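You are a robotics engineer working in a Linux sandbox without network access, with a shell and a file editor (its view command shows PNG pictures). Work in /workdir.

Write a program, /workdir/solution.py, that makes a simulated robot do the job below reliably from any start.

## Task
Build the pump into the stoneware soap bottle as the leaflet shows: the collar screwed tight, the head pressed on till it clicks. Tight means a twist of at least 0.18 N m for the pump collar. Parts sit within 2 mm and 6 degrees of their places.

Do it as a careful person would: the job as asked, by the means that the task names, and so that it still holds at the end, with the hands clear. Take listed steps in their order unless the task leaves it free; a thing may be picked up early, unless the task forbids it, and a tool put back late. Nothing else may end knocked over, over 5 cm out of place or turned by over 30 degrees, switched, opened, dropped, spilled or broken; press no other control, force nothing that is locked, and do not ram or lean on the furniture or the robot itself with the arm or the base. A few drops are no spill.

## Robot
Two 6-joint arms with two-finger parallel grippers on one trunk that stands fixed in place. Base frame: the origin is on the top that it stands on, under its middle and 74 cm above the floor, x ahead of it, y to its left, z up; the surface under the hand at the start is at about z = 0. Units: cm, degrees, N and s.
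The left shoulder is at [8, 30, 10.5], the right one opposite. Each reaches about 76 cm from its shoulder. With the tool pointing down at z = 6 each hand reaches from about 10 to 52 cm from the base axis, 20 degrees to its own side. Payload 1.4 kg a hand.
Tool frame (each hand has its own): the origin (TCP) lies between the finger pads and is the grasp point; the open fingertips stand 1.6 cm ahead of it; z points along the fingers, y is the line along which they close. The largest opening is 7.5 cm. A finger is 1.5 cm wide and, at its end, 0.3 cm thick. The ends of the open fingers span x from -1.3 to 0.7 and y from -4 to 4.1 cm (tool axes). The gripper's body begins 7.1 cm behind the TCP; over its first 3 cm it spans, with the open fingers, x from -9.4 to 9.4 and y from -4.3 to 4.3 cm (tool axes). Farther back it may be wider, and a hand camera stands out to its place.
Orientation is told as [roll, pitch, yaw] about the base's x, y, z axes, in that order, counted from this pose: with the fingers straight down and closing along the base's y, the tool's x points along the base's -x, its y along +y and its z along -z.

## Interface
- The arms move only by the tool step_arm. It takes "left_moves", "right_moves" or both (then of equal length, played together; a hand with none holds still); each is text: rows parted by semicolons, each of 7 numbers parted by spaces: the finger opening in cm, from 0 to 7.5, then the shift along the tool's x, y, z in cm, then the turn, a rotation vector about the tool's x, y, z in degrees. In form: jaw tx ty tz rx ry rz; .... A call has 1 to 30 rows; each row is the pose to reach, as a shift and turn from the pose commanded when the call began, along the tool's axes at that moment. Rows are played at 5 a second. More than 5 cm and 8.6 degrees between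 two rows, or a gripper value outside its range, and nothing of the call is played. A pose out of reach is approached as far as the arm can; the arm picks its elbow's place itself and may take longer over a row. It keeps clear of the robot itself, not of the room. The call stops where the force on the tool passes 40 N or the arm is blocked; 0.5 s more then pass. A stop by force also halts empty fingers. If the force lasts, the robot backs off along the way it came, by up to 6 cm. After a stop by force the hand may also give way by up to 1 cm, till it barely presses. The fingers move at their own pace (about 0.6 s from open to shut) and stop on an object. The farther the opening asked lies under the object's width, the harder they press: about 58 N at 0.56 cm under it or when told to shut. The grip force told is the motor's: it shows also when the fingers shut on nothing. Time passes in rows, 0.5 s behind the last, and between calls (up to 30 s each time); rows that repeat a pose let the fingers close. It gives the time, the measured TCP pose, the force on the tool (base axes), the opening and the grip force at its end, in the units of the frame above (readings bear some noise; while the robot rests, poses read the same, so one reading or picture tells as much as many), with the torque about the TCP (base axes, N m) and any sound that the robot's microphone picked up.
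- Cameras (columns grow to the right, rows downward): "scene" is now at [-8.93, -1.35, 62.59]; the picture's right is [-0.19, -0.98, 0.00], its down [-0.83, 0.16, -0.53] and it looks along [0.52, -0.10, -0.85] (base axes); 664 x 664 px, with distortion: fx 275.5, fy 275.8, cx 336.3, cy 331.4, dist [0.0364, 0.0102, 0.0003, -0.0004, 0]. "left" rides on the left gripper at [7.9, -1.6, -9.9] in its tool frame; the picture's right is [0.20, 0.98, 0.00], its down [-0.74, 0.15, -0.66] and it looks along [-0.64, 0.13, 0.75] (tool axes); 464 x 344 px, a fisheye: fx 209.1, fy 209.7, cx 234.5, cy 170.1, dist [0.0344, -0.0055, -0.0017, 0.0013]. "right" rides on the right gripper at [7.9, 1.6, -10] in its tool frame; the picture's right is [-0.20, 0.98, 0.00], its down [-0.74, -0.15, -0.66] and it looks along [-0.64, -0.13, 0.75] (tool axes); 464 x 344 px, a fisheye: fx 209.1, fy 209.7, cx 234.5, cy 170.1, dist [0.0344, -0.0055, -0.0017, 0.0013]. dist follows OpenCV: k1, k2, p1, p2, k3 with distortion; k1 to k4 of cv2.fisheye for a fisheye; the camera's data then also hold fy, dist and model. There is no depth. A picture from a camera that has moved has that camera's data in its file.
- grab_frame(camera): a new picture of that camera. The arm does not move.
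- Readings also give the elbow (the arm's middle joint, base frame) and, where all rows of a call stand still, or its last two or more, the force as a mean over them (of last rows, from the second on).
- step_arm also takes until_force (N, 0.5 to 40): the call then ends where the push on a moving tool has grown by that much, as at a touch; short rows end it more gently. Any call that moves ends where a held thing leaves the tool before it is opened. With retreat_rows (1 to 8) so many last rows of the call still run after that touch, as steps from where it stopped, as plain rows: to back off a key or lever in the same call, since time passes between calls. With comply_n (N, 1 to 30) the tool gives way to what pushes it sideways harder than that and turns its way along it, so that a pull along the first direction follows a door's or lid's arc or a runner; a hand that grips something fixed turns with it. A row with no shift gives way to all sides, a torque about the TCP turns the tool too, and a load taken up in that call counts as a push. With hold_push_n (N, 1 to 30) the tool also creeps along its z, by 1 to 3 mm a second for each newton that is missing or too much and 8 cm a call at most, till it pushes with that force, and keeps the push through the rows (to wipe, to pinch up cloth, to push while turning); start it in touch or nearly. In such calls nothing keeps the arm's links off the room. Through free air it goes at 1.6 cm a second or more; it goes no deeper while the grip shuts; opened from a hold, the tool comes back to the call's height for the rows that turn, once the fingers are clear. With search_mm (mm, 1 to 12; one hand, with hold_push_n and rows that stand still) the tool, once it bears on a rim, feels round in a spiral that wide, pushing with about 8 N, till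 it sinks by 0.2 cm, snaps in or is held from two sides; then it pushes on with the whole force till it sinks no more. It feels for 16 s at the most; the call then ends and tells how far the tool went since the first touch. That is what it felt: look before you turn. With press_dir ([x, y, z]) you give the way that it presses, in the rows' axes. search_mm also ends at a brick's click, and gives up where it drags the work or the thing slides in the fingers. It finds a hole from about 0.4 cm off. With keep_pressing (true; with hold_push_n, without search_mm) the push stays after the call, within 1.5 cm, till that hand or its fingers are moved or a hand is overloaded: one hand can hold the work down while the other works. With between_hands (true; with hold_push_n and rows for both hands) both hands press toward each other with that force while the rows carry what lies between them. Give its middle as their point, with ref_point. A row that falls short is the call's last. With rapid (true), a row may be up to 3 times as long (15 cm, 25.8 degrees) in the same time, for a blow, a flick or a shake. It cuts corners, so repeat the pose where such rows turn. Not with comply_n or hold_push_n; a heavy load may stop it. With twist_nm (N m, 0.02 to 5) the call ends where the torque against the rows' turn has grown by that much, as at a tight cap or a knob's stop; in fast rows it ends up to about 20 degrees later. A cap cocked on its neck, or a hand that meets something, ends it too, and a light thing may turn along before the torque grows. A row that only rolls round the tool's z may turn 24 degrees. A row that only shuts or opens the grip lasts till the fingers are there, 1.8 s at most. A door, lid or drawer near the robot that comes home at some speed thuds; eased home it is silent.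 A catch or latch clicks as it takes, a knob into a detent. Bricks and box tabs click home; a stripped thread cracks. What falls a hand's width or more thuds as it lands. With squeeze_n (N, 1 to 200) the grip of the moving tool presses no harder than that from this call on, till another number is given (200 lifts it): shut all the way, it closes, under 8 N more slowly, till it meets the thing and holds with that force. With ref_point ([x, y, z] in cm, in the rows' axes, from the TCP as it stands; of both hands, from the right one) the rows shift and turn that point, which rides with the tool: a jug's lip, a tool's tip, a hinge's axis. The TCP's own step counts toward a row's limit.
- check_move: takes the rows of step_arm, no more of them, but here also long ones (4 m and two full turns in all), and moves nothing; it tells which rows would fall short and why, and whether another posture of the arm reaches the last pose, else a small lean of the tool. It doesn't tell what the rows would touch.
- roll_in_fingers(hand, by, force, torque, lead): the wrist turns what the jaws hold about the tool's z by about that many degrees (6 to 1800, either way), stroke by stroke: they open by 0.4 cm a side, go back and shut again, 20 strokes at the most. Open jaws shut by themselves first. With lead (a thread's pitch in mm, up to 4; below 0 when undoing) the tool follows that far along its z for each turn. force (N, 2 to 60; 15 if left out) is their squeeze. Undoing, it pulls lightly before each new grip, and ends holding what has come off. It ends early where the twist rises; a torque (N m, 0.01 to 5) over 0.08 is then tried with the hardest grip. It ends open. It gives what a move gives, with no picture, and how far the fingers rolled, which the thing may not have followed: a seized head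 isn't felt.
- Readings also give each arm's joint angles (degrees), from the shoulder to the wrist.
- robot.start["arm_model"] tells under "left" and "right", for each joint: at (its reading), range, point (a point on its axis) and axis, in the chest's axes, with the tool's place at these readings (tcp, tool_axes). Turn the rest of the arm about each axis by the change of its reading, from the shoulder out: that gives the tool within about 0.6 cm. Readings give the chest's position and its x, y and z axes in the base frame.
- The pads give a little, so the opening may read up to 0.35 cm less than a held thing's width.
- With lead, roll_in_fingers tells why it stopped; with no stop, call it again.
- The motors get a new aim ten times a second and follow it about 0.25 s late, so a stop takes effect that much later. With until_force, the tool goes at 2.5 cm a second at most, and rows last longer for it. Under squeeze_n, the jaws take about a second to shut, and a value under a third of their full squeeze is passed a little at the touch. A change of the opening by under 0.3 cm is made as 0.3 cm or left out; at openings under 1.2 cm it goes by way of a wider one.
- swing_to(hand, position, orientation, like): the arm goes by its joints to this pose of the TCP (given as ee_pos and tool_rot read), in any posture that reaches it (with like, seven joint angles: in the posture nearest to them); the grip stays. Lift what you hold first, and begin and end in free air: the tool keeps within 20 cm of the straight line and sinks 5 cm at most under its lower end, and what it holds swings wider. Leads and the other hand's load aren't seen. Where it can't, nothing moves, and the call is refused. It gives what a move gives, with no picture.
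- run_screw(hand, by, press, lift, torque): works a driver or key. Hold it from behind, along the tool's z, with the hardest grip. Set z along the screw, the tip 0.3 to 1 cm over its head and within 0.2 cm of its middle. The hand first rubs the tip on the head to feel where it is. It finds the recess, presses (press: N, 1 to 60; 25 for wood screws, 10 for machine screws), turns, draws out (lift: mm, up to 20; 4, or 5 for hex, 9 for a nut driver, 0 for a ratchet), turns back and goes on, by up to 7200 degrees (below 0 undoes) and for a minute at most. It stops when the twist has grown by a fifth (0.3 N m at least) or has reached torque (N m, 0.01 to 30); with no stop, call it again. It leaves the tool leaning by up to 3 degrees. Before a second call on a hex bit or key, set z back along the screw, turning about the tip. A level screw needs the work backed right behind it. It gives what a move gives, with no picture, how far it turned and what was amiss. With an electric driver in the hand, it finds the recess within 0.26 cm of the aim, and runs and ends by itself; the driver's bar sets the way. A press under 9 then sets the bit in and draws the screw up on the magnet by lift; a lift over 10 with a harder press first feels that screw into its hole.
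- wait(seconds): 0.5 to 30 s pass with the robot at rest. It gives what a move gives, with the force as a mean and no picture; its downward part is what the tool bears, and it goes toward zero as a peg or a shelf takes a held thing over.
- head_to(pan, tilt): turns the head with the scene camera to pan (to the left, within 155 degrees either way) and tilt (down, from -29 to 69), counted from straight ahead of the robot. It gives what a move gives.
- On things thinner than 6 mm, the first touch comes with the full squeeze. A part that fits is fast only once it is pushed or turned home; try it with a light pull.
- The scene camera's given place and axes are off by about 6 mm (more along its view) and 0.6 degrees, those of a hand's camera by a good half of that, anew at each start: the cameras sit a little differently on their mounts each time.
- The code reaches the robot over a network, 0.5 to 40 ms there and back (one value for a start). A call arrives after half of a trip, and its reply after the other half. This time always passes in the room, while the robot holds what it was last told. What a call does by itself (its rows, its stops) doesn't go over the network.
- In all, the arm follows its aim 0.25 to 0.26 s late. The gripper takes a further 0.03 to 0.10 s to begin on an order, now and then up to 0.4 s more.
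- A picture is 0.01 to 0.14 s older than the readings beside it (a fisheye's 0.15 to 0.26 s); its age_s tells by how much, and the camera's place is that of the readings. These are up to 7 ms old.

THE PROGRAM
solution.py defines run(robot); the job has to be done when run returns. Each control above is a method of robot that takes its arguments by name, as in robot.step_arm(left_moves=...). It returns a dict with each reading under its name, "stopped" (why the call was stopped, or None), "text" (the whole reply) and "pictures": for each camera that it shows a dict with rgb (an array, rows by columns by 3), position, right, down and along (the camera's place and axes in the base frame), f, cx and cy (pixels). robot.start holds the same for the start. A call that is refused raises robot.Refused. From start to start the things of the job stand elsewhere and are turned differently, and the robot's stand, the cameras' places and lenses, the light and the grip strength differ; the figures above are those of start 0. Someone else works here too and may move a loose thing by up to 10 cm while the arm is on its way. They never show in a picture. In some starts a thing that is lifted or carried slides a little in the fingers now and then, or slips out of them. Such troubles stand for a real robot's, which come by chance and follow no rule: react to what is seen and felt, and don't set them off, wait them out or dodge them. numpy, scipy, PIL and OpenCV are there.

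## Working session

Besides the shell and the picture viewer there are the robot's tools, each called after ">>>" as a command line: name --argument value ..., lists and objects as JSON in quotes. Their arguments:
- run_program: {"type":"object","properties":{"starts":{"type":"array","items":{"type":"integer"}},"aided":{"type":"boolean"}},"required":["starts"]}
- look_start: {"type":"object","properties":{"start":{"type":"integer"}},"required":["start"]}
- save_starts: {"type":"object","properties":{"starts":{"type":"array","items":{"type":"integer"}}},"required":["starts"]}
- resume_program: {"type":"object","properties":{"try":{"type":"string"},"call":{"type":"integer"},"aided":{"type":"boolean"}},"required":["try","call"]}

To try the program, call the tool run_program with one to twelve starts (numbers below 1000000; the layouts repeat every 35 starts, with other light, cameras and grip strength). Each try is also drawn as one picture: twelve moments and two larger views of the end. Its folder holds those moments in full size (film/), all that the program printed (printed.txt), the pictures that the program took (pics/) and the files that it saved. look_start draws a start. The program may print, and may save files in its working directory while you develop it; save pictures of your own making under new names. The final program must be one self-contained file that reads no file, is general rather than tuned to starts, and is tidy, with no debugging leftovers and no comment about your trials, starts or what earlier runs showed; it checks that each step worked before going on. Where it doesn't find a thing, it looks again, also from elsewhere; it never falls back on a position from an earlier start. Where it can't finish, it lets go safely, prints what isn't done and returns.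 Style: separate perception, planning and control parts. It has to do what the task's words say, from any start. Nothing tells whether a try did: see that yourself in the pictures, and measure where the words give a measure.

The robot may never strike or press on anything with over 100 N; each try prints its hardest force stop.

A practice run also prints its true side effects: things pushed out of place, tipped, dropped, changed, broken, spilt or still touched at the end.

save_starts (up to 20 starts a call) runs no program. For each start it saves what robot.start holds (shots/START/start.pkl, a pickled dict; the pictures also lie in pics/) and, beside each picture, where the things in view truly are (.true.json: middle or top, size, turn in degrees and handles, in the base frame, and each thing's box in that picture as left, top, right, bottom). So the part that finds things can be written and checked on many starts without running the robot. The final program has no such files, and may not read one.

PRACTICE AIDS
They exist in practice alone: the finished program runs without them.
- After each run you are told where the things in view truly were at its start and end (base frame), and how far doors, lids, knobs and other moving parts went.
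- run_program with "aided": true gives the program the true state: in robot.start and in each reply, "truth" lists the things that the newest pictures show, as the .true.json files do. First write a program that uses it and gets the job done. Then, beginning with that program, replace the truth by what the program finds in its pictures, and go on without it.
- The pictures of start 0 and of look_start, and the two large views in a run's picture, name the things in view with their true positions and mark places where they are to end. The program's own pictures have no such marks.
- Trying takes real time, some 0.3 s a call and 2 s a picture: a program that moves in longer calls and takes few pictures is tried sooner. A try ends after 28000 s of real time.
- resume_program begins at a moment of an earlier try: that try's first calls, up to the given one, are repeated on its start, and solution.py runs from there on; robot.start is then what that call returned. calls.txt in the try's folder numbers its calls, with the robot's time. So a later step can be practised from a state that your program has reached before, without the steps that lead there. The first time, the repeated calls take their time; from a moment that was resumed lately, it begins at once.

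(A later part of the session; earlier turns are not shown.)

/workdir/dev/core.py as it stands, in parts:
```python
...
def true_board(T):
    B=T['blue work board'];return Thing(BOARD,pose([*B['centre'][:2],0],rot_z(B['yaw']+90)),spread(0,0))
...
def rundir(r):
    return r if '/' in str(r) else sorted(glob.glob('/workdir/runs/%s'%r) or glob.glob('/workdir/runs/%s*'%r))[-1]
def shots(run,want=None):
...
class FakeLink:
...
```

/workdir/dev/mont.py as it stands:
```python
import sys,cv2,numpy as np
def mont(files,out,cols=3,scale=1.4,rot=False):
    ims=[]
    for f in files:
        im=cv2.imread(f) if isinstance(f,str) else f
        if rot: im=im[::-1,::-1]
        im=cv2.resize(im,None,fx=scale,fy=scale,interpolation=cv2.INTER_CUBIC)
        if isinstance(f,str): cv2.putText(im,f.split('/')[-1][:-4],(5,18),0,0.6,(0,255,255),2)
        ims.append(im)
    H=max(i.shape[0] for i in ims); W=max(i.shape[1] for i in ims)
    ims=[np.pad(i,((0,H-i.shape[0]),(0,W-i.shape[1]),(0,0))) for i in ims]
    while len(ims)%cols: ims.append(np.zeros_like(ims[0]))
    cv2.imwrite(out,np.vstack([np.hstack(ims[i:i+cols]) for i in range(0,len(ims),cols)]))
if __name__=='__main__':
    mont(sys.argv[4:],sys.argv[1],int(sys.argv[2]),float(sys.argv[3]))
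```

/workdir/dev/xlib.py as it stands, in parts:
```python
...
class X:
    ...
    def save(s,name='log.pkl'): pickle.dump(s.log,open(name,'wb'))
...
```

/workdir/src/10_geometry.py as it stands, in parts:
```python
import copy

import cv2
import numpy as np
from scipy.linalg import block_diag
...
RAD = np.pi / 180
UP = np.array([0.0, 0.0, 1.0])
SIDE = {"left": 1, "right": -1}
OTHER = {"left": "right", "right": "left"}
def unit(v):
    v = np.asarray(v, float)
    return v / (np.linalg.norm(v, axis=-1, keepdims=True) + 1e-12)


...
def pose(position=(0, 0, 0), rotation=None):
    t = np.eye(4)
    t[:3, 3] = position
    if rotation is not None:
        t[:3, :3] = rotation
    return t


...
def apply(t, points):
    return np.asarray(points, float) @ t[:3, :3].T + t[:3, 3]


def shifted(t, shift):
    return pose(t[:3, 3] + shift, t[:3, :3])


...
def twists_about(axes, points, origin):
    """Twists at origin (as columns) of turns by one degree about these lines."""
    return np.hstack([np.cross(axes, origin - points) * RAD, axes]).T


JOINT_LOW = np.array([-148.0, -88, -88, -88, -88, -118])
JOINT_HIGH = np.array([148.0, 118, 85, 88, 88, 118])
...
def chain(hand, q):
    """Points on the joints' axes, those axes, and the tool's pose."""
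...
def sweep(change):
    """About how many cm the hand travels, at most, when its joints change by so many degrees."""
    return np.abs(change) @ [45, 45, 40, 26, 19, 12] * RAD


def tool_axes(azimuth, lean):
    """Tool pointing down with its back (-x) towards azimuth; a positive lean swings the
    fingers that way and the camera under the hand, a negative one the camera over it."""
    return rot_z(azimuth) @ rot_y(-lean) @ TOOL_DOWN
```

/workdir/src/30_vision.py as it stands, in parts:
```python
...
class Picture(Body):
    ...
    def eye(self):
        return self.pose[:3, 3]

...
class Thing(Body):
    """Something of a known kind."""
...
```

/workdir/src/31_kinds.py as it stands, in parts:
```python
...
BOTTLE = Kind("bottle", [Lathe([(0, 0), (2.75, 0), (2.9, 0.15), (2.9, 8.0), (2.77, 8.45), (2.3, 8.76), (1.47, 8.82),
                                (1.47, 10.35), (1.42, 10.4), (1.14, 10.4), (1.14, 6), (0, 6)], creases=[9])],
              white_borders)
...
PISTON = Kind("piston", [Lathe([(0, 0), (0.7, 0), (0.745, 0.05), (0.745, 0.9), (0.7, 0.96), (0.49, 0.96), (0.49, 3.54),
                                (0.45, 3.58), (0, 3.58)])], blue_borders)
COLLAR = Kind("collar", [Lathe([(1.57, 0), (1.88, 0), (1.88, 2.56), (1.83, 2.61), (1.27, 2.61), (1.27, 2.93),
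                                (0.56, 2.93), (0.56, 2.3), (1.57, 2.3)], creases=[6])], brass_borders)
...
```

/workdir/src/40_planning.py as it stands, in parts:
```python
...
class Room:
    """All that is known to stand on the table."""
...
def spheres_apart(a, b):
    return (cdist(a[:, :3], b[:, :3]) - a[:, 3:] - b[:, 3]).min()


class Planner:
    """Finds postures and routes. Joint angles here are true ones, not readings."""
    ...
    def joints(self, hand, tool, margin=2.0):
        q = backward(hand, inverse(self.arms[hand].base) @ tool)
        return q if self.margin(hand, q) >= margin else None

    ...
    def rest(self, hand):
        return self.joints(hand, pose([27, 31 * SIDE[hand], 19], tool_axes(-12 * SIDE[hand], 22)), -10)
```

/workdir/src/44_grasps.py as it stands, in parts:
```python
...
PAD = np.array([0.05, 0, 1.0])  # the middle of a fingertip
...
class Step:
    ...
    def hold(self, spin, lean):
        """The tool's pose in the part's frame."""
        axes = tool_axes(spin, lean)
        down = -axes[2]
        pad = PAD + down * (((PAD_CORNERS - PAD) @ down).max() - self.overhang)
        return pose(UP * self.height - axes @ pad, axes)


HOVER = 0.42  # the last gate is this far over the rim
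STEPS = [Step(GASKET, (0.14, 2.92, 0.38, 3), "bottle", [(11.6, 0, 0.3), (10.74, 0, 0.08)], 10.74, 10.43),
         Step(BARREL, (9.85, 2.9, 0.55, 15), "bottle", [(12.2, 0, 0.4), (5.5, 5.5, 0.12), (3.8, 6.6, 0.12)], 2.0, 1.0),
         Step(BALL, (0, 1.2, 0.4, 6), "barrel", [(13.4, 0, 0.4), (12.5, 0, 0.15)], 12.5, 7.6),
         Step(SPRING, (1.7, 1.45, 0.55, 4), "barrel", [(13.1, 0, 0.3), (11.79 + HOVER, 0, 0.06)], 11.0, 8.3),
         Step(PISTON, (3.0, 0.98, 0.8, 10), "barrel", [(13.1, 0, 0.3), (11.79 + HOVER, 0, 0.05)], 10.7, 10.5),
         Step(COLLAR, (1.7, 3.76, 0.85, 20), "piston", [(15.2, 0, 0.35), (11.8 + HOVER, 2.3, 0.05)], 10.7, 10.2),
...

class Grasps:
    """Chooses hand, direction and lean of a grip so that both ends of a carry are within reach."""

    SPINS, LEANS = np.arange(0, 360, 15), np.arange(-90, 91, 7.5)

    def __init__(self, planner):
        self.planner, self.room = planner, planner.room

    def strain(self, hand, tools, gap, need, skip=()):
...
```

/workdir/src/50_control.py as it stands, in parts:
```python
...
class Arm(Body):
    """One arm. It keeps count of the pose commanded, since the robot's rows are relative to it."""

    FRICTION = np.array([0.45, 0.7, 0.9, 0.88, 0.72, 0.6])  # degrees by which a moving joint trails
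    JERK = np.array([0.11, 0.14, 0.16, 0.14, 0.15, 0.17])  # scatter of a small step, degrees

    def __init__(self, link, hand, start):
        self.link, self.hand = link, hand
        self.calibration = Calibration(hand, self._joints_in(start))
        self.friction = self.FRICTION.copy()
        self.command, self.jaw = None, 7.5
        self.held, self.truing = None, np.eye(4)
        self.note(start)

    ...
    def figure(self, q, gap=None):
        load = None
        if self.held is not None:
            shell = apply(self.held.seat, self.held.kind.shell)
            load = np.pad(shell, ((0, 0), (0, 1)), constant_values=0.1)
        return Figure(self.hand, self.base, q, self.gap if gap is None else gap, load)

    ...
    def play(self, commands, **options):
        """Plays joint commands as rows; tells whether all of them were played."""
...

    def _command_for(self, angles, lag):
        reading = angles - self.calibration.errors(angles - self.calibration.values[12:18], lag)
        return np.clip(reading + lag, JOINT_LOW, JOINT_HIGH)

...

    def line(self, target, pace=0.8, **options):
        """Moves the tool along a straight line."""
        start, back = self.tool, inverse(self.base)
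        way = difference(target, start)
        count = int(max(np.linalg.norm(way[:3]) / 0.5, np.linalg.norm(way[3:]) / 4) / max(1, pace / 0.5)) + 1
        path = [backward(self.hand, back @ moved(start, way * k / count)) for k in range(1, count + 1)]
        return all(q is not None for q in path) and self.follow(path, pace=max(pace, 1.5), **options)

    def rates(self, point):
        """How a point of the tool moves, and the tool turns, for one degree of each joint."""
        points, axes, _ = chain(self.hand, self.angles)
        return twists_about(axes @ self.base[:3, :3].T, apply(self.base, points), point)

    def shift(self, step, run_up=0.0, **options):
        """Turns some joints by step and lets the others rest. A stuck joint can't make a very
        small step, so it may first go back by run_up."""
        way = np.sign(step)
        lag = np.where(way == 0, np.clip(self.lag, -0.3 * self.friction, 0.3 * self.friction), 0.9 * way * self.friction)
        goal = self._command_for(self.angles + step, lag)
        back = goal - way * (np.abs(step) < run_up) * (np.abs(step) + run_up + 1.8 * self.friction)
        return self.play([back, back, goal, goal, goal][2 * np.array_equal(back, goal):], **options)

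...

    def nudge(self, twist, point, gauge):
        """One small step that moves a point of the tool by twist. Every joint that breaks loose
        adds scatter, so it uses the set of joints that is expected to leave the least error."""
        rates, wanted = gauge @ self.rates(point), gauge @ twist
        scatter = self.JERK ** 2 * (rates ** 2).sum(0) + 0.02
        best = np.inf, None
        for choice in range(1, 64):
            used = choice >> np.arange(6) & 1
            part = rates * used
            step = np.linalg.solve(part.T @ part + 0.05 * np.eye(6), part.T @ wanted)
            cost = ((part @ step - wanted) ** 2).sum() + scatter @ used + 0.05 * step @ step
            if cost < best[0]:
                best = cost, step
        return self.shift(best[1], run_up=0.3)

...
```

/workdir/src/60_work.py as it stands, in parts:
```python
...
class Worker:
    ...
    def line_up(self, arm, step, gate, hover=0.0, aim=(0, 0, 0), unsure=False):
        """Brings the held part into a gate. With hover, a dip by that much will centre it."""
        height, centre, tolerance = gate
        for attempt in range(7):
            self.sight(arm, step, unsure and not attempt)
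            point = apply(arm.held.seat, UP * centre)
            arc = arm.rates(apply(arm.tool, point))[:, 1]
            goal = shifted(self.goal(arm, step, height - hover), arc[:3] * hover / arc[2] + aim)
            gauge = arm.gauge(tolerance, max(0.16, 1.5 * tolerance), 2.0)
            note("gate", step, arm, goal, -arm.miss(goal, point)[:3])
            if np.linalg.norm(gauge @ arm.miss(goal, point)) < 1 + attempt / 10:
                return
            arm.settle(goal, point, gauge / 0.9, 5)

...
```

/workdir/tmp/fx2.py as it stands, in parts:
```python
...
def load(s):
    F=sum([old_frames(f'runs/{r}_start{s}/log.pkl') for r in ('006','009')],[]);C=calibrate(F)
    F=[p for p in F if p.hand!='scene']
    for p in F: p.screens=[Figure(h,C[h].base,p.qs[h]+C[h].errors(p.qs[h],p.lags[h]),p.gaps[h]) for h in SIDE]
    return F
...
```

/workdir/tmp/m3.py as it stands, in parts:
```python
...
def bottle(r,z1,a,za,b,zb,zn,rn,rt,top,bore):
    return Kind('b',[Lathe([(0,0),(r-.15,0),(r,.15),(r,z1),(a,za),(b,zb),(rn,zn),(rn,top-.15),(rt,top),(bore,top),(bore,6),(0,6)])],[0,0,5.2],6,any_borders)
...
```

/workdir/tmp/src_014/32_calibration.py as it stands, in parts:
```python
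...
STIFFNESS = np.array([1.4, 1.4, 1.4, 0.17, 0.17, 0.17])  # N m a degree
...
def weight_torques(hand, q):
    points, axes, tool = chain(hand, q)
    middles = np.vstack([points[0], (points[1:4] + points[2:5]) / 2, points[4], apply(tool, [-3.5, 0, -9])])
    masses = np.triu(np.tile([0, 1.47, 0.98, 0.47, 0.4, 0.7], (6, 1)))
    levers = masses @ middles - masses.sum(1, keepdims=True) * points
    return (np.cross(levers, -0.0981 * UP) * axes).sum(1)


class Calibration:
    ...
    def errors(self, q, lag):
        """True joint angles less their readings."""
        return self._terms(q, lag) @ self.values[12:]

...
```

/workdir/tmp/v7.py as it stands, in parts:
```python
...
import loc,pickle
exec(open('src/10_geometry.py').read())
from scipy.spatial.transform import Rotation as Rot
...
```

```bash
cd /workdir; grep -v "measured\|before grip\|CHECK" runs/016_start8/log.txt | sed 's/ bottle \[.*\] tilt/ b.tilt/; s/ yaw [-0-9.]*//g; s/ (call [0-9]*)//; s/  */ /g' | cut -c1-190; echo; grep -v "before grip\|CHECK" runs/016_start20/log.txt | sed 's/ bottle \[.*\] tilt/ b.tilt/; s/ yaw [-0-9.]*//g; s/ (call [0-9]*)//; s/  */ /g' | cut -c1-190 | head -24
```

```text
[26 55s] WAY gasket left 0.1666666666714188 14.999999999999998
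[36 77s] gripped gasket pad off [0.05 0. 0.02] gap 2.83 q [-60. 6. 27. 49. 13. -58.] lag [-0.01 0.72 0.21 -0.22 0.46 0.21]
[37 78s] lifted gasket pad off [0.05 0.19 2.86] gap 2.83 q [-59. 4. 22. 56. 13. -58.] lag [ 0.25 -0.93 -1.47 1.19 0.39 0.59]
[45 95s] gate gasket off [ 0.09 -0.06 -1. ] turn [ 1.79 -1.39 0. ] gap 2.83 TRUE gasket origin [ 0.2 -0.1 10.66] tilt 2 b.tilt 0
[51 102s] gate gasket off [-0.05 -0.15 -0.13] turn [0.05 0.76 0. ] gap 2.83 TRUE gasket origin [ 0. -0.2 11.46] tilt 3 b.tilt 0
[54 104s] gate gasket off [-0.11 0.08 -0.15] turn [0.16 0.7 0. ] gap 2.83 TRUE gasket origin [-0.1 0.1 10.57] tilt 3 b.tilt 0
[59 108s] gate gasket off [-0. -0.07 0.08] turn [-0.04 0.66 0. ] gap 2.83 TRUE gasket origin [ 0. -0.1 10.86] tilt 2 b.tilt 0
[61 108s] down [-0.01 -0.06 10.82] [-0.08 -0.15 0.89 -0.13 0.15 -0.59] TRUE gasket origin [ 0. -0.1 10.86] tilt 2 b.tilt 0
[65 113s] DONE [ 0. -0.04 10.42] TRUE gasket origin [ 0. -0.1 10.46] tilt 0 b.tilt 0
[66 113s] WAY barrel left 0.6827092150776228 59.99999999999999
[77 143s] gripped barrel pad off [ 0.03 -0.09 -0.03] gap 2.81 q [-62. 16. 24. 59. 22. 69.] lag [-0.15 0.67 0.3 -0.53 -0.23 0.14]
[78 145s] lifted barrel pad off [0.05 0.02 4.19] gap 2.81 q [-62. 13. 17. 69. 22. 69.] lag [ 0.28 -1.42 -0.78 0.61 -0.19 0.69]
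[86 163s] gate barrel off [-0.19 0.04 -0.54] turn [1.72 0.7 0. ] gap 2.81 TRUE barrel origin [ 0. -0.2 11.51] tilt 2 b.tilt 0
[93 170s] gate barrel off [ 0.25 0.06 -0.46] turn [1.08 0.39 0. ] gap 2.81 TRUE barrel origin [ 0.3 -0.1 11.71] tilt 1 b.tilt 0
[96 174s] gate barrel off [-0.11 0.13 -0.41] turn [0.78 0.66 0. ] gap 2.81 TRUE barrel origin [-0.1 0.1 5.1] tilt 1 b.tilt 0
[103 182s] gate barrel off [ 0.12 -0.05 -0.19] turn [-0.02 -0.23 -0. ] gap 2.81 TRUE barrel origin [ 0.1 -0.1 5.31] tilt 0 b.tilt 0
[110 189s] gate barrel off [-0.03 -0.13 -0.11] turn [-0.58 0.28 -0. ] gap 2.81 TRUE barrel origin [ 0. -0.1 5.41] tilt 1 b.tilt 0
[117 196s] gate barrel off [-0.08 -0.07 -0.13] turn [-0.34 0.79 -0. ] gap 2.81 TRUE barrel origin [-0.1 -0.1 5.41] tilt 1 b.tilt 0
[120 198s] gate barrel off [-0.07 0.04 -0.23] turn [0.55 0.32 0. ] gap 2.81 TRUE barrel origin [0. 0. 3.5] tilt 1 b.tilt 0
[127 206s] gate barrel off [-0.01 -0.04 -0.19] turn [ 0.42 -0.27 0. ] gap 2.81 TRUE barrel origin [0. 0. 3.6] tilt 1 b.tilt 0
[134 214s] gate barrel off [-0.05 -0.07 -0.13] turn [ 0.24 -0.26 0. ] gap 2.81 TRUE barrel origin [ 0. -0.1 3.71] tilt 1 b.tilt 0
[137 215s] down [-0.3 0.14 1.87] [ 0.04 0.65 -0.08 -0.03 -0.21 -0.07] TRUE barrel origin [-0.1 0. 1.91] tilt 3 b.tilt 0
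[141 220s] DONE [-0.02 0. 0.98] TRUE barrel origin [-0.1 0. 1. ] tilt 0 b.tilt 0
[142 220s] WAY ball right 0.1666666666714188 14.999999999999998
[154 243s] gripped ball pad off [ 0.05 -0.03 0.07] gap 1.11 q [ 52. -6. 38. 49. -11. 51.] lag [ 0.08 0.8 0.23 0.17 -0.09 -0.11]
[155 245s] lifted ball pad off [-0.03 -0.28 3.1 ] gap 1.11 q [ 52. -8. 33. 57. -11. 51.] lag [-0.2 -0.47 -1.41 0.91 -0.06 -0.63]
[164 266s] gate ball off [-0.1 0.26 -0.74] turn [-0.75 0.58 -0. ] gap 1.11 TRUE ball origin [-0.1 0.2 12.8] tilt 1 b.tilt 0
[167 269s] gate ball off [-0.06 0.26 -0.37] turn [-0.17 0.24 -0. ] gap 1.11 TRUE ball origin [-0.2 0.2 13.1] tilt 1 b.tilt 0
[170 271s] gate ball off [-0.22 0.02 -0.5 ] turn [-0.8 0.84 -0. ] gap 1.11 TRUE ball origin [-0.2 0. 12.2] tilt 1 b.tilt 0
[177 278s] gate ball off [ 0.22 0.12 -0.18] turn [-0.03 -0.47 0. ] gap 1.11 TRUE ball origin [ 0.1 0.1 12.4] tilt 1 b.tilt 0
[184 286s] gate ball off [-0.14 0.13 -0.17] turn [ 0.06 0.36 -0. ] gap 1.11 TRUE ball origin [-0.2 0.1 12.4] tilt 0 b.tilt 0
[191 294s] gate ball off [-0.18 0.14 -0.16] turn [0.12 0.45 0. ] gap 1.11 TRUE ball origin [-0.3 0.1 12.4] tilt 0 b.tilt 0
[198 302s] gate ball off [-0.18 0.14 -0.15] turn [0.18 0.38 0. ] gap 1.11 TRUE ball origin [-0.3 0.1 12.5] tilt 0 b.tilt 0
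[202 306s] gate ball off [-0.1 0.05 -0.13] turn [-0.11 0.08 -0. ] gap 1.11 TRUE ball origin [-0.2 0. 12.5] tilt 1 b.tilt 0
[204 306s] down [-0.2 0.04 12.38] [-0.15 -0.7 -0.03 0.22 0.82 0.08] TRUE ball origin [-0.2 0. 12.5] tilt 1 b.tilt 0
[208 312s] DONE [0. 0. 7.6] TRUE ball origin [0. 0. 7.6] tilt 12 b.tilt 0
[209 312s] WAY spring left 0.2500000000030741 22.500000000000004
[219 340s] gripped spring pad off [ 0.06 -0.02 0.12] gap 1.43 q [-33. -20. 52. 40. 12. -31.] lag [-0.15 -0.48 0.06 -0.34 -0.11 -0.16]
[220 342s] lifted spring pad off [-0.09 0.11 3.19] gap 1.43 q [-33. -22. 46. 48. 12. -31.] lag [ 0.23 -0.65 -1.25 0.87 -0.24 0.35]
[227 356s] gate spring off [-0.14 -0.21 -0.37] turn [-2.15 -0.92 -0. ] gap 1.43 TRUE spring origin [-0.2 -0.3 12.6] tilt 1 b.tilt 0
[232 361s] gate spring off [-0.12 0.11 0.29] turn [-0.96 -0.67 -0. ] gap 1.43 TRUE spring origin [-0.1 0.1 13.3] tilt 2 b.tilt 0
[235 364s] gate spring off [-0.06 0.11 0.3 ] turn [-0.18 -0.04 -0. ] gap 1.43 TRUE spring origin [-0.1 0. 12.4] tilt 3 b.tilt 0
[242 372s] gate spring off [ 0.04 0. -0.01] turn [0.08 0.01 0. ] gap 1.43 TRUE spring origin [ 0. 0. 12.2] tilt 3 b.tilt 0
[245 375s] dipped spring [ 0.48 -0.07] lag [ 0.07 1.42 -0.07 -0.13 0.21 -0.11] TRUE spring origin [ 0. -0.1 11.7] tilt 4 b.tilt 0
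[248 377s] gate spring off [ 0.07 -0.01 -0.5 ] turn [ 0.11 0.3 -0. ] gap 1.43 TRUE spring origin [ 0. -0.1 11.7] tilt 4 b.tilt 0
[255 384s] gate spring off [-0.13 -0.09 -0.38] turn [-0.31 0.72 -0. ] gap 1.43 TRUE spring origin [-0.1 -0.1 11.9] tilt 4 b.tilt 0
[262 391s] gate spring off [-0.02 0.09 -0.46] turn [3.39 0.58 0. ] gap 1.43 TRUE spring origin [-0.1 0. 11.9] tilt 3 b.tilt 0
[269 399s] gate spring off [-0.1 -0.15 -0.35] turn [2.25 0.76 0. ] gap 1.43 TRUE spring origin [-0.1 -0.2 12.1] tilt 3 b.tilt 0
[276 407s] gate spring off [ 0.06 -0.24 0.14] turn [ 0.22 -0.47 0. ] gap 1.43 TRUE spring origin [ 0. -0.3 12.4] tilt 2 b.tilt 0
[280 410s] gate spring off [-0.07 -0.05 0.11] turn [ 0.7 -0.19 0. ] gap 1.43 TRUE spring origin [-0.1 -0.1 12.3] tilt 3 b.tilt 0
[286 417s] gate spring off [-0.12 -0.05 0.1 ] turn [0.66 0.05 0. ] gap 1.43 TRUE spring origin [-0.2 -0.1 12.3] tilt 3 b.tilt 0
[294 426s] dipped spring [ 0.61 -0.25] lag [ 0.07 1.19 0.04 -0.08 0.09 -0.17] TRUE spring origin [ 0. -0.1 11.6] tilt 4 b.tilt 0
[297 428s] down [-0.05 0.01 11.37] [ 0.01 1.3 -0.06 0.03 0.13 -0.18] TRUE spring origin [ 0. -0.1 11.4] tilt 4 b.tilt 0
[301 434s] DONE [0. 0. 8.3] TRUE spring origin [0. 0. 8.3] tilt 0 b.tilt 0
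[302 434s] WAY piston left 0.2500000000030741 22.500000000000004
[316 462s] gripped piston pad off [ 0.07 0.01 -0.08] gap 0.92 q [-68. 43. -29. 67. 20. -66.] lag [ 0.02 0.25 0.51 -0.44 0.68 0.48]
[317 464s] lifted piston pad off [0.04 0.1 3.77] gap 0.92 q [-68. 43. -38. 75. 20. -66.] lag [ 0.31 1.82 -1.84 1.39 0.64 0.75]
[327 487s] gate piston off [ 0.01 -0.2 -0.37] turn [0.46 0.59 0. ] gap 0.92 TRUE piston origin [ 0. -0.3 12.71] tilt 1 b.tilt 0
[334 494s] gate piston off [ 0.06 -0.07 -0.37] turn [0.79 0.48 0. ] gap 0.92 TRUE piston origin [ 0.1 -0.1 12.71] tilt 1 b.tilt 0
[337 496s] gate piston off [-0.08 -0.04 -0.44] turn [0.96 0.78 0. ] gap 0.92 TRUE piston origin [-0.1 -0.1 11.81] tilt 1 b.tilt 0
[344 503s] gate piston off [ 0.01 -0.04 -0.22] turn [0.76 0.09 0. ] gap 0.92 TRUE piston origin [ 0. -0.1 12.01] tilt 1 b.tilt 0
[351 511s] gate piston off [ 0.02 -0.05 -0.18] turn [ 0.65 -0.06 0. ] gap 0.92 TRUE piston origin [ 0. -0.1 12.01] tilt 1 b.tilt 0
[358 519s] gate piston off [-0.1 -0.1 -0.16] turn [0.37 0.49 0. ] gap 0.92 TRUE piston origin [-0.2 -0.1 12.01] tilt 1 b.tilt 0
[365 528s] gate piston off [ 0.06 -0.02 -0.16] turn [ 0.77 -0.35 0. ] gap 0.92 TRUE piston origin [ 0. 0. 12.11] tilt 1 b.tilt 0
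[368 529s] dipped piston [ 0.52 -0.25] lag [ 0.09 1.15 -0.09 0.05 -0.16 0.23] TRUE piston origin [ 0. -0.1 11.51] tilt 2 b.tilt 0
[371 531s] down [ 0.01 -0.04 10.89] [ 0.09 1.03 -0.14 0.1 -0.16 0.21] TRUE piston origin [ 0.1 -0.1 10.81] tilt 2 b.tilt 0
[375 537s] DONE [ 0.01 -0.01 10.42] TRUE piston origin [ 0. -0.1 10.51] tilt 0 b.tilt 0
[376 537s] WAY collar left 0.2500000000030741 22.500000000000004
[387 565s] gripped collar pad off [-0.02 -0.03 0.04] gap 3.7 q [-55. -19. 49. 47. 18. -52.] lag [ 0.21 -0.75 0.21 -0.29 -0.26 0.52]
[388 567s] lifted collar pad off [-0.07 0.12 4.22] gap 3.7 q [-54. -21. 41. 58. 18. -52.] lag [ 0.17 -0.62 -1.19 0.93 -0.39 0.65]
[395 581s] gate collar off [ 0.07 -0.28 -0.6 ] turn [ 0.47 1.81 -0. ] gap 3.7 TRUE collar origin [ 0.1 -0.4 14.64] tilt 1 b.tilt 0
[402 588s] gate collar off [ 0.27 -0.11 -0.35] turn [0.59 0.57 0. ] gap 3.7 TRUE collar origin [ 0.2 -0.2 14.84] tilt 1 b.tilt 0
[405 592s] gate collar off [ 0.06 -0.02 -0.54] turn [1.12 0.64 0. ] gap 3.7 TRUE collar origin [ 0. -0.1 11.73] tilt 1 b.tilt 0
[412 599s] gate collar off [ 0.03 -0.1 -0.45] turn [0.75 0.54 0. ] gap 3.7 TRUE collar origin [-0.1 -0.1 11.73] tilt 1 b.tilt 0
[419 607s] gate collar off [-0.02 -0.11 -0.4 ] turn [0.46 0.62 0. ] gap 3.7 TRUE collar origin [-0.1 -0.1 11.84] tilt 1 b.tilt 0
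[426 614s] gate collar off [-0.07 -0.09 -0.36] turn [ 0.22 0.8 -0. ] gap 3.7 TRUE collar origin [-0.1 -0.1 11.84] tilt 1 b.tilt 0
[433 621s] gate collar off [-0. -0.03 -0.3 ] turn [0.29 0.58 0. ] gap 3.7 TRUE collar origin [-0.1 -0.1 11.93] tilt 1 b.tilt 0
[440 629s] gate collar off [-0.02 -0.05 -0.28] turn [ 0.07 0.77 -0. ] gap 3.7 TRUE collar origin [-0.1 -0.1 11.93] tilt 1 b.tilt 0
[447 636s] gate collar off [ 0.04 0.03 -0.23] turn [ 0.35 0.4 -0. ] gap 3.7 TRUE collar origin [-0.1 0. 12.04] tilt 1 b.tilt 0
[455 645s] dipped collar [ 0.45 -0.25] lag [-0.03 1.22 -0.2 0.13 0.21 -0.2 ] TRUE collar origin [-0.1 -0.1 11.54] tilt 1 b.tilt 0
[458 648s] gate collar off [-0.01 -0.08 -0.65] turn [ 0.67 1.49 -0. ] gap 3.7 TRUE collar origin [-0.1 -0.1 11.54] tilt 1 b.tilt 0
[465 655s] gate collar off [ 0.03 -0.01 -0.42] turn [ 0.46 1.09 -0. ] gap 3.7 TRUE collar origin [-0.1 0. 11.84] tilt 1 b.tilt 0
[472 662s] gate collar off [-0.01 -0.03 -0.37] turn [ 0.23 0.99 -0. ] gap 3.7 TRUE collar origin [-0.1 0. 11.84] tilt 1 b.tilt 0
[479 669s] gate collar off [ 0. 0.01 -0.33] turn [ 0.05 1.03 -0. ] gap 3.7 TRUE collar origin [-0.1 0. 11.93] tilt 1 b.tilt 0
[486 676s] gate collar off [ 0.04 0.07 -0.29] turn [ 0.19 0.83 -0. ] gap 3.7 TRUE collar origin [-0.1 0. 11.93] tilt 1 b.tilt 0
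[493 683s] gate collar off [ 0. -0.02 -0.22] turn [-0.19 1.17 -0. ] gap 3.7 TRUE collar origin [-0.1 0. 12.04] tilt 0 b.tilt 0
[500 691s] gate collar off [-0.01 -0. -0.19] turn [-0.08 1.19 -0. ] gap 3.7 TRUE collar origin [-0.1 0. 12.04] tilt 0 b.tilt 0
[503 694s] dipped collar [ 0.77 -0.54] lag [-0.04 0.92 -0.34 0.01 0.15 0.21] TRUE collar origin [-0.1 -0.1 11.23] tilt 1 b.tilt 0
[506 696s] down [-0.09 -0.02 11.04] [-0.03 1.22 -0.29 0.04 0.13 0.21] TRUE collar origin [ 0. -0.1 10.93] tilt 2 b.tilt 0
[510 702s] DONE [-0. 0.01 10.13] TRUE collar origin [ 0. 0. 10.14] tilt 0 b.tilt 0
[510 702s] real 897 s cpu 105 s, 510 calls, 186 pictures

[26 57s] WAY gasket left 0.1666666666714188 14.999999999999998
[28 63s] measured #0 pics [13] | gasket 0.75/105 tilt 0.8 err [-0.07 -0.02 -0.06]
[31 68s] measured #1 pics [14] | gasket 0.89/109 tilt 0.7 err [-0.07 0.01 -0.07]
[34 74s] gripped gasket pad off [ 0.02 0.07 -0.01] gap 2.84 q [-42. 7. 27. 53. 13. -72.] lag [-0.2 0.79 0.05 -0.55 0.18 -0.26]
[35 76s] lifted gasket pad off [-0.06 0.19 2.93] gap 2.85 q [-42. 5. 22. 61. 13. -72.] lag [ 0.37 -0.83 -1.32 0.97 0.13 0.72]
[39 85s] measured #2 pics [16] | bottle 0.82/111 tilt 0.0 err [ 0.01 -0. -0. ]
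[40 88s] NOTE step_arm stopped in row 8 (left hand): the held thing left the tool; the commanded pose is now the measured one ['heard: thud', 'stopped in row 8 (left hand): the held thing le
[40 88s] no way left 2.0 False 2.5157568103492722 4
[45 93s] measured #3 pics [17, 18] | bottle 0.89/305 tilt 0.0 err [0.02 0.07 0. ] | gasket 0.02/164 tilt 0.8 err [ 10.74 -12.53 11.27]
[45 93s] gate gasket off [ 0.29 -0.25 -0.27] turn [-0.67 0.33 -0. ] gap 0.0 TRUE gasket origin [-10.5 12.3 0.07] tilt 0 b.tilt 0
[50 99s] measured #4 pics [19, 20] | bottle 0.87/293 tilt 0.0 err [0.03 0.11 0. ] | gasket 0.11/157 tilt 5.3 err [ 10.52 -11.89 11.09]
[50 99s] gate gasket off [ 0.06 0.34 -0.45] turn [-5.11 -1.32 -0. ] gap 0.0 TRUE gasket origin [-10.5 12.3 0.07] tilt 0 b.tilt 0
[56 105s] measured #5 pics [21, 22] | bottle 0.87/294 tilt 0.0 err [0.04 0.13 0. ] | gasket 0.12/162 tilt 5.3 err [ 10.36 -11.74 11.56]
[56 105s] gate gasket off [-0.11 0.47 0.02] turn [-4.9 -2.06 -0. ] gap 0.0 TRUE gasket origin [-10.5 12.3 0.07] tilt 0 b.tilt 0
[63 112s] measured #6 pics [23, 24] | bottle 0.89/297 tilt 0.0 err [0.05 0.15 0. ] | gasket 0.11/165 tilt 5.3 err [ 10.38 -11.88 11.6 ]
[63 112s] gate gasket off [-0.09 0.31 0.06] turn [-4.68 -2.52 0. ] gap 0.0 TRUE gasket origin [-10.5 12.3 0.07] tilt 0 b.tilt 0
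[70 119s] measured #7 pics [25, 26] | bottle 0.84/319 tilt 0.0 err [0.05 0.1 0. ] | gasket 0.05/185 tilt 7.1 err [ 11.87 -13.33 11.57]
[70 119s] gate gasket off [ 1.4 -1.08 0.03] turn [-4.32 -5.62 0. ] gap 0.0 TRUE gasket origin [-10.5 12.3 0.07] tilt 0 b.tilt 0
[77 126s] measured #8 pics [27, 28] | bottle 0.82/319 tilt 0.0 err [0.05 0.08 0. ] | gasket 0.05/182 tilt 7.2 err [ 11.77 -13.49 11.54]
[77 126s] gate gasket off [ 1.3 -1.23 -0. ] turn [-4.42 -5.63 0. ] gap 0.0 TRUE gasket origin [-10.5 12.3 0.07] tilt 0 b.tilt 0
[84 134s] measured #9 pics [29, 30] | bottle 0.85/318 tilt 0.0 err [0.05 0.09 0. ] | gasket 0.06/182 tilt 7.3 err [ 11.86 -13.45 11.56]
[84 134s] gate gasket off [ 1.39 -1.19 0.02] turn [-4.41 -5.81 0. ] gap 0.0 TRUE gasket origin [-10.5 12.3 0.07] tilt 0 b.tilt 0
[92 143s] measured #10 pics [31, 32] | bottle 0.87/331 tilt 0.0 err [0.09 0.14 0.01] | gasket 0.03/174 tilt 9.7 err [ 13.71 -15.09 10.65]
[92 143s] gate gasket off [ 3.2 -2.89 -0.02] turn [-6.38 -7.29 0. ] gap 0.0 TRUE gasket origin [-10.5 12.3 0.07] tilt 0 b.tilt 0
```

```bash
cd /workdir; cat > tmp/f1.py <<'E'
import sys;sys.path.insert(0,'/workdir/dev')
from core import *
rows=[]
for r in ['016_start8','016_start20','014_start8','014_start33','014_start31']:
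    T=pickle.load(open(rundir(r)+'/trace.pkl','rb'))['trace']
    for a,b in zip(T,T[1:]):
        if b[1]!='step_arm':continue
        for h in SIDE:
            c0,q0=a[2][h][:2];c1,q1=b[2][h][:2]
            if np.allclose(c0,c1):continue
            w=weight_torques(h,q1)
            for j in range(6): rows.append((len(r)+int(r[2])+int(r[-1])*100,SIDE[h],j,q1[j]-q0[j],c1[j]-q1[j],w[j],c1[j]-c0[j],abs(q1-q0).max()))
R=np.array(rows);np.save('tmp/lag.npy',R)
for j in range(6):
    print('J',j+1,'w range',np.percentile(R[R[:,2]==j,5],[5,50,95]))
    for lo,hi in((.15,.6),(.6,3),(3,200)):
        out=''
        for s in(1,-1):
            m=(R[:,2]==j)&(R[:,3]*s>lo)&(R[:,3]*s<hi)&(R[:,4]*s>-.1)&((R[:,7]<12)|(lo==3))
            if m.sum()<6:continue
            A=np.c_[np.ones(m.sum()),R[m,5]];k=np.linalg.lstsq(A,R[m,4],rcond=None)[0]
            out+=' | dir %+d n %3d mean %.2f sd %.2f fit %s res %.2f'%(s,m.sum(),R[m,4].mean(),R[m,4].std(),k,(A@k-R[m,4]).std())
        print('  ',lo,out)
E
python3 tmp/f1.py; grep -n "NOTE" runs/016_start20/log.txt | cut -c1-400; grep "DONE\|dipped" runs/016_start20/log.txt | cut -c1-150;  head -5 runs/016_start8/calls.txt | cut -c1-150; tail -2 runs/016_start8/calls.txt | cut -c1-150
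```

```text
J 1 w range [0. 0. 0.]
   0.15  | dir +1 n  62 mean 0.30 sd 0.12 fit [0.3 0. ] res 0.12 | dir -1 n  27 mean -0.36 sd 0.15 fit [-0.36  0.  ] res 0.15
   0.6  | dir +1 n  14 mean 0.37 sd 0.22 fit [0.37 0.  ] res 0.22 | dir -1 n  15 mean -0.26 sd 0.09 fit [-0.26  0.  ] res 0.09
   3  | dir +1 n  87 mean 0.47 sd 0.23 fit [0.47 0.  ] res 0.23 | dir -1 n  92 mean -0.64 sd 2.60 fit [-0.64  0.  ] res 2.60
J 2 w range [ 2.11  8.3  10.96]
   0.15  | dir +1 n  27 mean 1.04 sd 0.26 fit [0.71 0.04] res 0.25 | dir -1 n  46 mean -1.15 sd 0.37 fit [-0.83 -0.04] res 0.36
   0.6  | dir +1 n  68 mean 0.97 sd 0.41 fit [0.29 0.09] res 0.34 | dir -1 n  35 mean -1.09 sd 0.40 fit [-0.26 -0.13] res 0.21
   3  | dir +1 n  98 mean 1.27 sd 3.23 fit [ 2.16 -0.13] res 3.22 | dir -1 n  88 mean -0.68 sd 0.38 fit [-0.28 -0.13] res 0.25
J 3 w range [4.8  5.37 5.76]
   0.15  | dir +1 n  21 mean 0.29 sd 0.37 fit [-0.59  0.16] res 0.37 | dir -1 n  23 mean -0.51 sd 0.53 fit [ 1.5  -0.37] res 0.52
   0.6  | dir +1 n  18 mean 0.84 sd 0.38 fit [-0.41  0.23] res 0.37 | dir -1 n  28 mean -0.92 sd 0.38 fit [-1.92  0.19] res 0.37
   3  | dir +1 n 155 mean 0.84 sd 0.33 fit [-0.2  0.2] res 0.32 | dir -1 n 115 mean -1.30 sd 2.67 fit [ 0.61 -0.37] res 2.67
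J 4 w range [-0.02  0.46  1.17]
   0.15  | dir +1 n  41 mean 0.67 sd 0.39 fit [0.58 0.2 ] res 0.39 | dir -1 n  54 mean -0.60 sd 0.41 fit [-0.34 -0.56] res 0.35
   0.6  | dir +1 n  33 mean 0.66 sd 0.34 fit [ 0.7  -0.07] res 0.34 | dir -1 n  40 mean -0.75 sd 0.46 fit [-0.6  -0.29] res 0.45
   3  | dir +1 n 116 mean 0.81 sd 0.35 fit [0.7  0.27] res 0.34 | dir -1 n 134 mean -1.01 sd 0.63 fit [-0.54 -0.94] res 0.47
J 5 w range [-0.11  0.04  0.36]
   0.15  | dir +1 n  56 mean 0.67 sd 0.19 fit [ 0.67 -0.22] res 0.19 | dir -1 n  69 mean -0.75 sd 0.20 fit [-0.64 -1.05] res 0.17
   0.6  | dir +1 n  49 mean 0.63 sd 0.17 fit [0.62 0.12] res 0.17 | dir -1 n  39 mean -0.72 sd 0.33 fit [-0.58 -1.89] res 0.21
   3  | dir +1 n  87 mean 0.88 sd 0.31 fit [ 0.86 -0.3 ] res 0.30 | dir -1 n  85 mean -0.80 sd 0.30 fit [-0.73 -0.86] res 0.28
J 6 w range [-0.01 -0.    0.01]
   0.15  | dir +1 n 125 mean 0.65 sd 0.20 fit [0.65 1.61] res 0.20 | dir -1 n 100 mean -0.67 sd 0.21 fit [-0.67 -1.01] res 0.21
   0.6  | dir +1 n 106 mean 0.63 sd 0.16 fit [ 0.62 -4.48] res 0.16 | dir -1 n 104 mean -0.59 sd 0.15 fit [-0.59 -4.61] res 0.15
   3  | dir +1 n  97 mean 1.06 sd 1.48 fit [1.07 2.09] res 1.48 | dir -1 n  96 mean -0.94 sd 0.43 fit [-0.94  0.52] res 0.43
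10:[40 88s] NOTE step_arm stopped in row 8 (left hand): the held thing left the tool; the commanded pose is now the measured one ['heard: thud', 'stopped in row 8 (left hand): the held thing left the tool; the commanded pose is now the measured one']
[144 195s] DONE [ 0.    0.   10.43] TRUE gasket origin [-10.5   12.3    0.07] tilt 0 yaw -156.0 (call 144) bottle [39.5, 7.6, 6.4] tilt 0 yaw 45.0 || 
[202 267s] DONE [ 0.   -0.    1.02] TRUE barrel origin [0.1  0.   0.71] tilt 0 yaw 18.0 (call 202) bottle [39.5, 7.6, 6.4] tilt 0 yaw 45.0 || TRUE gas
[254 349s] DONE [0.  0.  7.6] TRUE ball origin [0.1 0.  7.3] tilt 21 yaw -125.0 (call 254) bottle [39.5, 7.6, 6.4] tilt 0 yaw 45.0 || TRUE gasket orig
[319 444s] dipped spring [ 0.96 -1.09] lag [ 0.08  0.51  0.21 -0.09 -0.18 -0.11] TRUE spring origin [ 0.2  0.  10.8] tilt 2 yaw -62.0 (call 319) bottl
[325 451s] DONE [0.  0.  8.3] TRUE spring origin [ 0.1 -0.1  8. ] tilt 0 yaw -63.0 (call 325) bottle [39.5, 7.6, 6.4] tilt 0 yaw 45.0 || TRUE gasket o
[409 570s] dipped piston [ 0.55 -0.28] lag [0.06 0.84 0.16 0.25 0.14 0.23] TRUE piston origin [ 0.2   0.1  11.41] tilt 2 yaw 79.0 (call 409) bottle [3
[416 578s] DONE [0.01 0.   9.99] TRUE piston origin [ 0.1   0.   10.21] tilt 0 yaw 82.0 (call 416) bottle [39.5, 7.6, 6.4] tilt 0 yaw 45.0 || TRUE gas
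[491 685s] dipped collar [ 0.63 -0.42] lag [ 0.    0.66  0.13  0.28 -0.2   0.19] TRUE collar origin [ 0.2   0.   11.43] tilt 2 yaw 81.0 (call 491) bot
[498 691s] DONE [-0.01  0.01 10.15] TRUE collar origin [ 0.    0.   10.14] tilt 0 yaw 81.0 (call 498) bottle [39.5, 7.6, 6.4] tilt 0 yaw 45.0 || TRUE 
1 1.3 s swing_to
2 4.5 s step_arm
3 5.2 s swing_to
4 8.4 s step_arm
5 8.4 s grab_frame
509 702.3 s grab_frame
510 702.4 s grab_frame
```

```bash
cd /workdir; python3 - <<'E'
s=open('src/50_control.py').read()
s=s.replace("""    FRICTION = np.array([0.45, 0.7, 0.9, 0.88, 0.72, 0.6])  # degrees by which a moving joint trails
""","""    FRICTION = np.array([0.35, 0.3, 0.4, 0.6, 0.65, 0.62])  # degrees by which an unloaded joint trails
    LOAD_FRICTION = 0.14  # the share of a joint's torque that is lost as well
""")
s=s.replace("""        self.friction = self.FRICTION.copy()
""","""        self.drag = np.zeros((2, 6))  # learnt: how much more each joint trails, forwards and backwards
""")
a=s.index("    def _command_for");b=s.index("    def line(")
s=s[:a]+'''    def trail(self, angles, way):
        """By how many degrees the joints trail their command when they turn these ways (+1, 0, -1)."""
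        load = np.abs(weight_torques(self.hand, angles)) * self.LOAD_FRICTION / STIFFNESS
        return way * (self.FRICTION + load + np.where(way > 0, *self.drag))

    def _learn(self, way, start):
        """After a free move: joints that followed show their friction, those that stuck a lower bound of it."""
        excess = way * (self.lag - self.trail(self.angles, way))
        followed = way * (self.reading - start) > 0.12
        change = np.where(followed, 0.25 * np.clip(excess, -0.4, 0.4), 0.3 * np.clip(excess, 0, 0.4))
        self.drag = np.clip(self.drag + change * np.array([way > 0, way < 0]), -0.3, 0.7)

    def _command_for(self, angles, lag):
        reading = angles - self.calibration.errors(angles - self.calibration.values[12:18], lag)
        return np.clip(reading + lag, JOINT_LOW, JOINT_HIGH)

    def effort(self, angles, wrench):
        """How far the commands must lead for the tool to exert this force (N) and torque (N m)."""
        points, axes, tool = chain(self.hand, angles)
        return twists_about(axes, points, tool[:3, 3]).T @ (wrench / np.repeat([100 * RAD, 1], 3)) / STIFFNESS

    def follow(self, path, pace=2.5, hold=1, wrench=None, **options):
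        """Moves through joint angles, pace cm a row, each joint led by as much as it trails."""
        commands, last, lag, start = [], self.angles, self.lag, self.reading
        for angles in path:
            count = int(sweep(angles - last) / 1.75 / pace) + 1
            for point in np.linspace(last, angles, count + 1)[1:]:
                low, high = self.trail(point, -np.ones(6)), self.trail(point, np.ones(6))
                lag = np.clip(lag + 8 * (angles - last) / count, low, high)
                commands.append(self._command_for(point, lag + (0 if wrench is None else self.effort(point, wrench))))
            last = angles
        done = self.play(commands + commands[-1:] * hold, **options)
        if done and wrench is None:
            self._learn((np.abs(self.reading - start) > 2) * (1 * (lag == high) - (lag == low)), start)
        return done

'''+s[b:]
a=s.index("    def shift(");b=s.index("    def nudge(")
s=s[:a]+'''    def shift(self, step, run_up=0.0, free=True):
        """Turns some joints by step and lets the others rest. A stuck joint can't make a very
        small step, so it may first go back by run_up."""
        way, start = np.sign(step), self.reading
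        lag = np.where(way == 0, np.clip(self.lag, -0.3 * self.FRICTION, 0.3 * self.FRICTION), self.trail(self.angles, way))
        goal = self._command_for(self.angles + step, lag)
        short = np.abs(step) < run_up
        back = goal - short * (step + way * run_up + self.trail(self.angles, way) - self.trail(self.angles, -way))
        done = self.play([back, back, goal, goal, goal][2 * np.array_equal(back, goal):])
        if done and free:
            self._learn(way * ~short, start)
        return done

    def dip(self, depth):
        """Lowers the tool by the shoulder alone: its arc is nearly upright, and adds no scatter sideways."""
        return self.shift(np.eye(6)[1] * depth / -self.rates(self.position)[2, 1], free=depth < 0)

'''+s[b:]
open('src/50_control.py','w').write(s)
s=open('src/44_grasps.py').read()
s=s.replace("HOVER = 0.42","HOVER = 0.5")
s+='''
    def steadying(self, hand):
        """Poses in which a hand can hold the bottle by its body, each with the pose to come from."""
        foot = self.room.things["bottle"].position
        found = []
        for height, lean, spin in itertools.product((4.0, 5.5, 7.0), np.arange(-85, 86, 10), self.SPINS):
            axes = tool_axes(spin, lean)
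            tool = pose(foot + UP * height - axes @ PAD, axes)
            if abs(lean) > 30:
                before = shifted(tool, UP - 4.5 * unit(axes[:, 2] * [1, 1, 0]))
                strain = self.strain(hand, [tool, before], 7.5, 0.45)
                if strain < np.inf:
                    found.append((strain, tool, before))
        return sorted(found, key=lambda option: option[0])

    def screwing(self, step):
        """The best plan for one hand to turn the collar in strokes while the other holds the bottle."""
        collar = self.room.things[step.name]
        mates = [self.room.things[name] for name in self.room.built]
        plans = []
        for hand in SIDE:
            arm, other = self.planner.arms[hand], self.planner.arms[OTHER[hand]]
            table = {}
            for lean, spin in itertools.product(self.LEANS[abs(self.LEANS) < 50], self.SPINS):
                tool = pose(collar.position) @ step.hold(spin, lean)
                strain = self.strain(hand, [shifted(tool, -UP), shifted(tool, UP * 2.5)], step.width + 1.4, 0.35, mates)
                if strain < 4:
                    q = self.planner.joints(hand, shifted(tool, -UP), 0)
                    table[lean, spin] = strain, q, arm.figure(q, step.width + 1.4).spheres
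            for strain, tool, before in self.steadying(other.hand)[:40]:
                holder = other.figure(self.planner.joints(other.hand, tool), 5.8)
                holder = np.vstack([holder.spheres, holder.upper_arm])
                free = {key for key, entry in table.items() if spheres_apart(entry[2], holder) > 1.5}
                for lean, spin in free:
                    worst, angle = table[lean, spin][0], 0
                    while angle < 120 and (lean, (spin - angle - 15) % 360) in free:
                        here, there = (table[lean, (spin - turn) % 360] for turn in (angle, angle + 15))
                        if np.abs(here[1] - there[1]).max() > 40:
                            break
                        worst, angle = max(worst, there[0]), angle + 15
                        plans.append(Strokes(hand, lean, spin, angle, tool, before,
                                             strain + worst + 240 / angle + abs(lean) / 20))
        return min(plans, key=lambda plan: plan.cost, default=None)
'''
s=s.replace('''class Grasps:''','''Strokes = namedtuple("Strokes", "hand lean spin angle holder holder_before cost")


class Grasps:''')
open('src/44_grasps.py','w').write(s)
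s=open('src/10_geometry.py').read()
s=s.replace("import copy\n","import copy\nimport itertools\nfrom collections import namedtuple\n")
open('src/10_geometry.py','w').write(s)
s=open('src/60_work.py').read()
s=s.replace("max(0.16, 1.5 * tolerance)","0.3 if hover else max(0.16, 1.5 * tolerance)")
open('src/60_work.py','w').write(s)
E
cat > tmp/g2.py <<'E'
import sys,json; sys.path.insert(0,'/workdir/dev')
from core import *
P=shots('016_start8',lambda i,s:i<1);L=FakeLink(P[0])
for i in map(int,sys.argv[1:]):
    T={t['name']:t for t in json.load(open(f'/workdir/shots/{i}/pics/000_scene.true.json'))['things']}
    room=Room(true_board(T));pl=Planner(room,L.arms);G=Grasps(pl);f=np.array([*T['stoneware bottle']['centre'][:2],1.2])
    room.things['bottle']=Thing(BOTTLE,pose(f));room.things['collar']=Thing(COLLAR,pose(f+UP*10.14));room.things['piston']=Thing(PISTON,pose(f+UP*10.5));room.built+=['piston','collar']
    t=time.time();p=G.screwing(STEPS[5])
    print(i,f,'%.1fs'%(time.time()-t),p and (p[:4],'%.1f'%p.cost,'holder z',p.holder[:3,2],'x',p.holder[:3,0],apply(p.holder,PAD)[2].round(1)))
E
python3 tmp/g2.py 0 1 3 7 8 12 14 16 27 31
```

```text
0 [41.1  6.3  1.2] 1.4s None
1 [30.   2.7  1.2] 1.9s (('left', np.float64(-37.5), np.int64(210), 30), '13.7', 'holder z', array([-0.35,  0.61, -0.71]), 'x', array([-0.35,  0.61,  0.71]), np.float64(5.2))
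3 [ 30.5 -13.8   1.2] 1.7s (('left', np.float64(45.0), np.int64(345), 90), '6.6', 'holder z', array([-0.23,  0.88, -0.42]), 'x', array([-0.11,  0.41,  0.91]), np.float64(8.2))
7 [37.9 10.7  1.2] 1.4s None
8 [34.4 -3.1  1.2] 1.6s (('right', np.float64(-22.5), np.int64(300), 15), '20.1', 'holder z', array([ 0.79,  0.21, -0.57]), 'x', array([0.55, 0.15, 0.82]), np.float64(6.7))
12 [29.  -8.   1.2] 1.8s (('left', np.float64(45.0), np.int64(345), 90), '6.6', 'holder z', array([-0.23,  0.88, -0.42]), 'x', array([-0.11,  0.41,  0.91]), np.float64(8.2))
14 [41.  12.   1.2] 1.3s None
16 [40.8 -3.5  1.2] 1.4s None
27 [ 38.2 -10.7   1.2] 1.4s (('left', np.float64(45.0), np.int64(330), 75), '7.3', 'holder z', array([ 0.  ,  0.91, -0.42]), 'x', array([0.  , 0.42, 0.91]), np.float64(8.2))
31 [40.4 -8.   1.2] 1.4s (('left', np.float64(45.0), np.int64(330), 75), '8.4', 'holder z', array([ 0.  ,  0.91, -0.42]), 'x', array([0.  , 0.42, 0.91]), np.float64(8.2))
```

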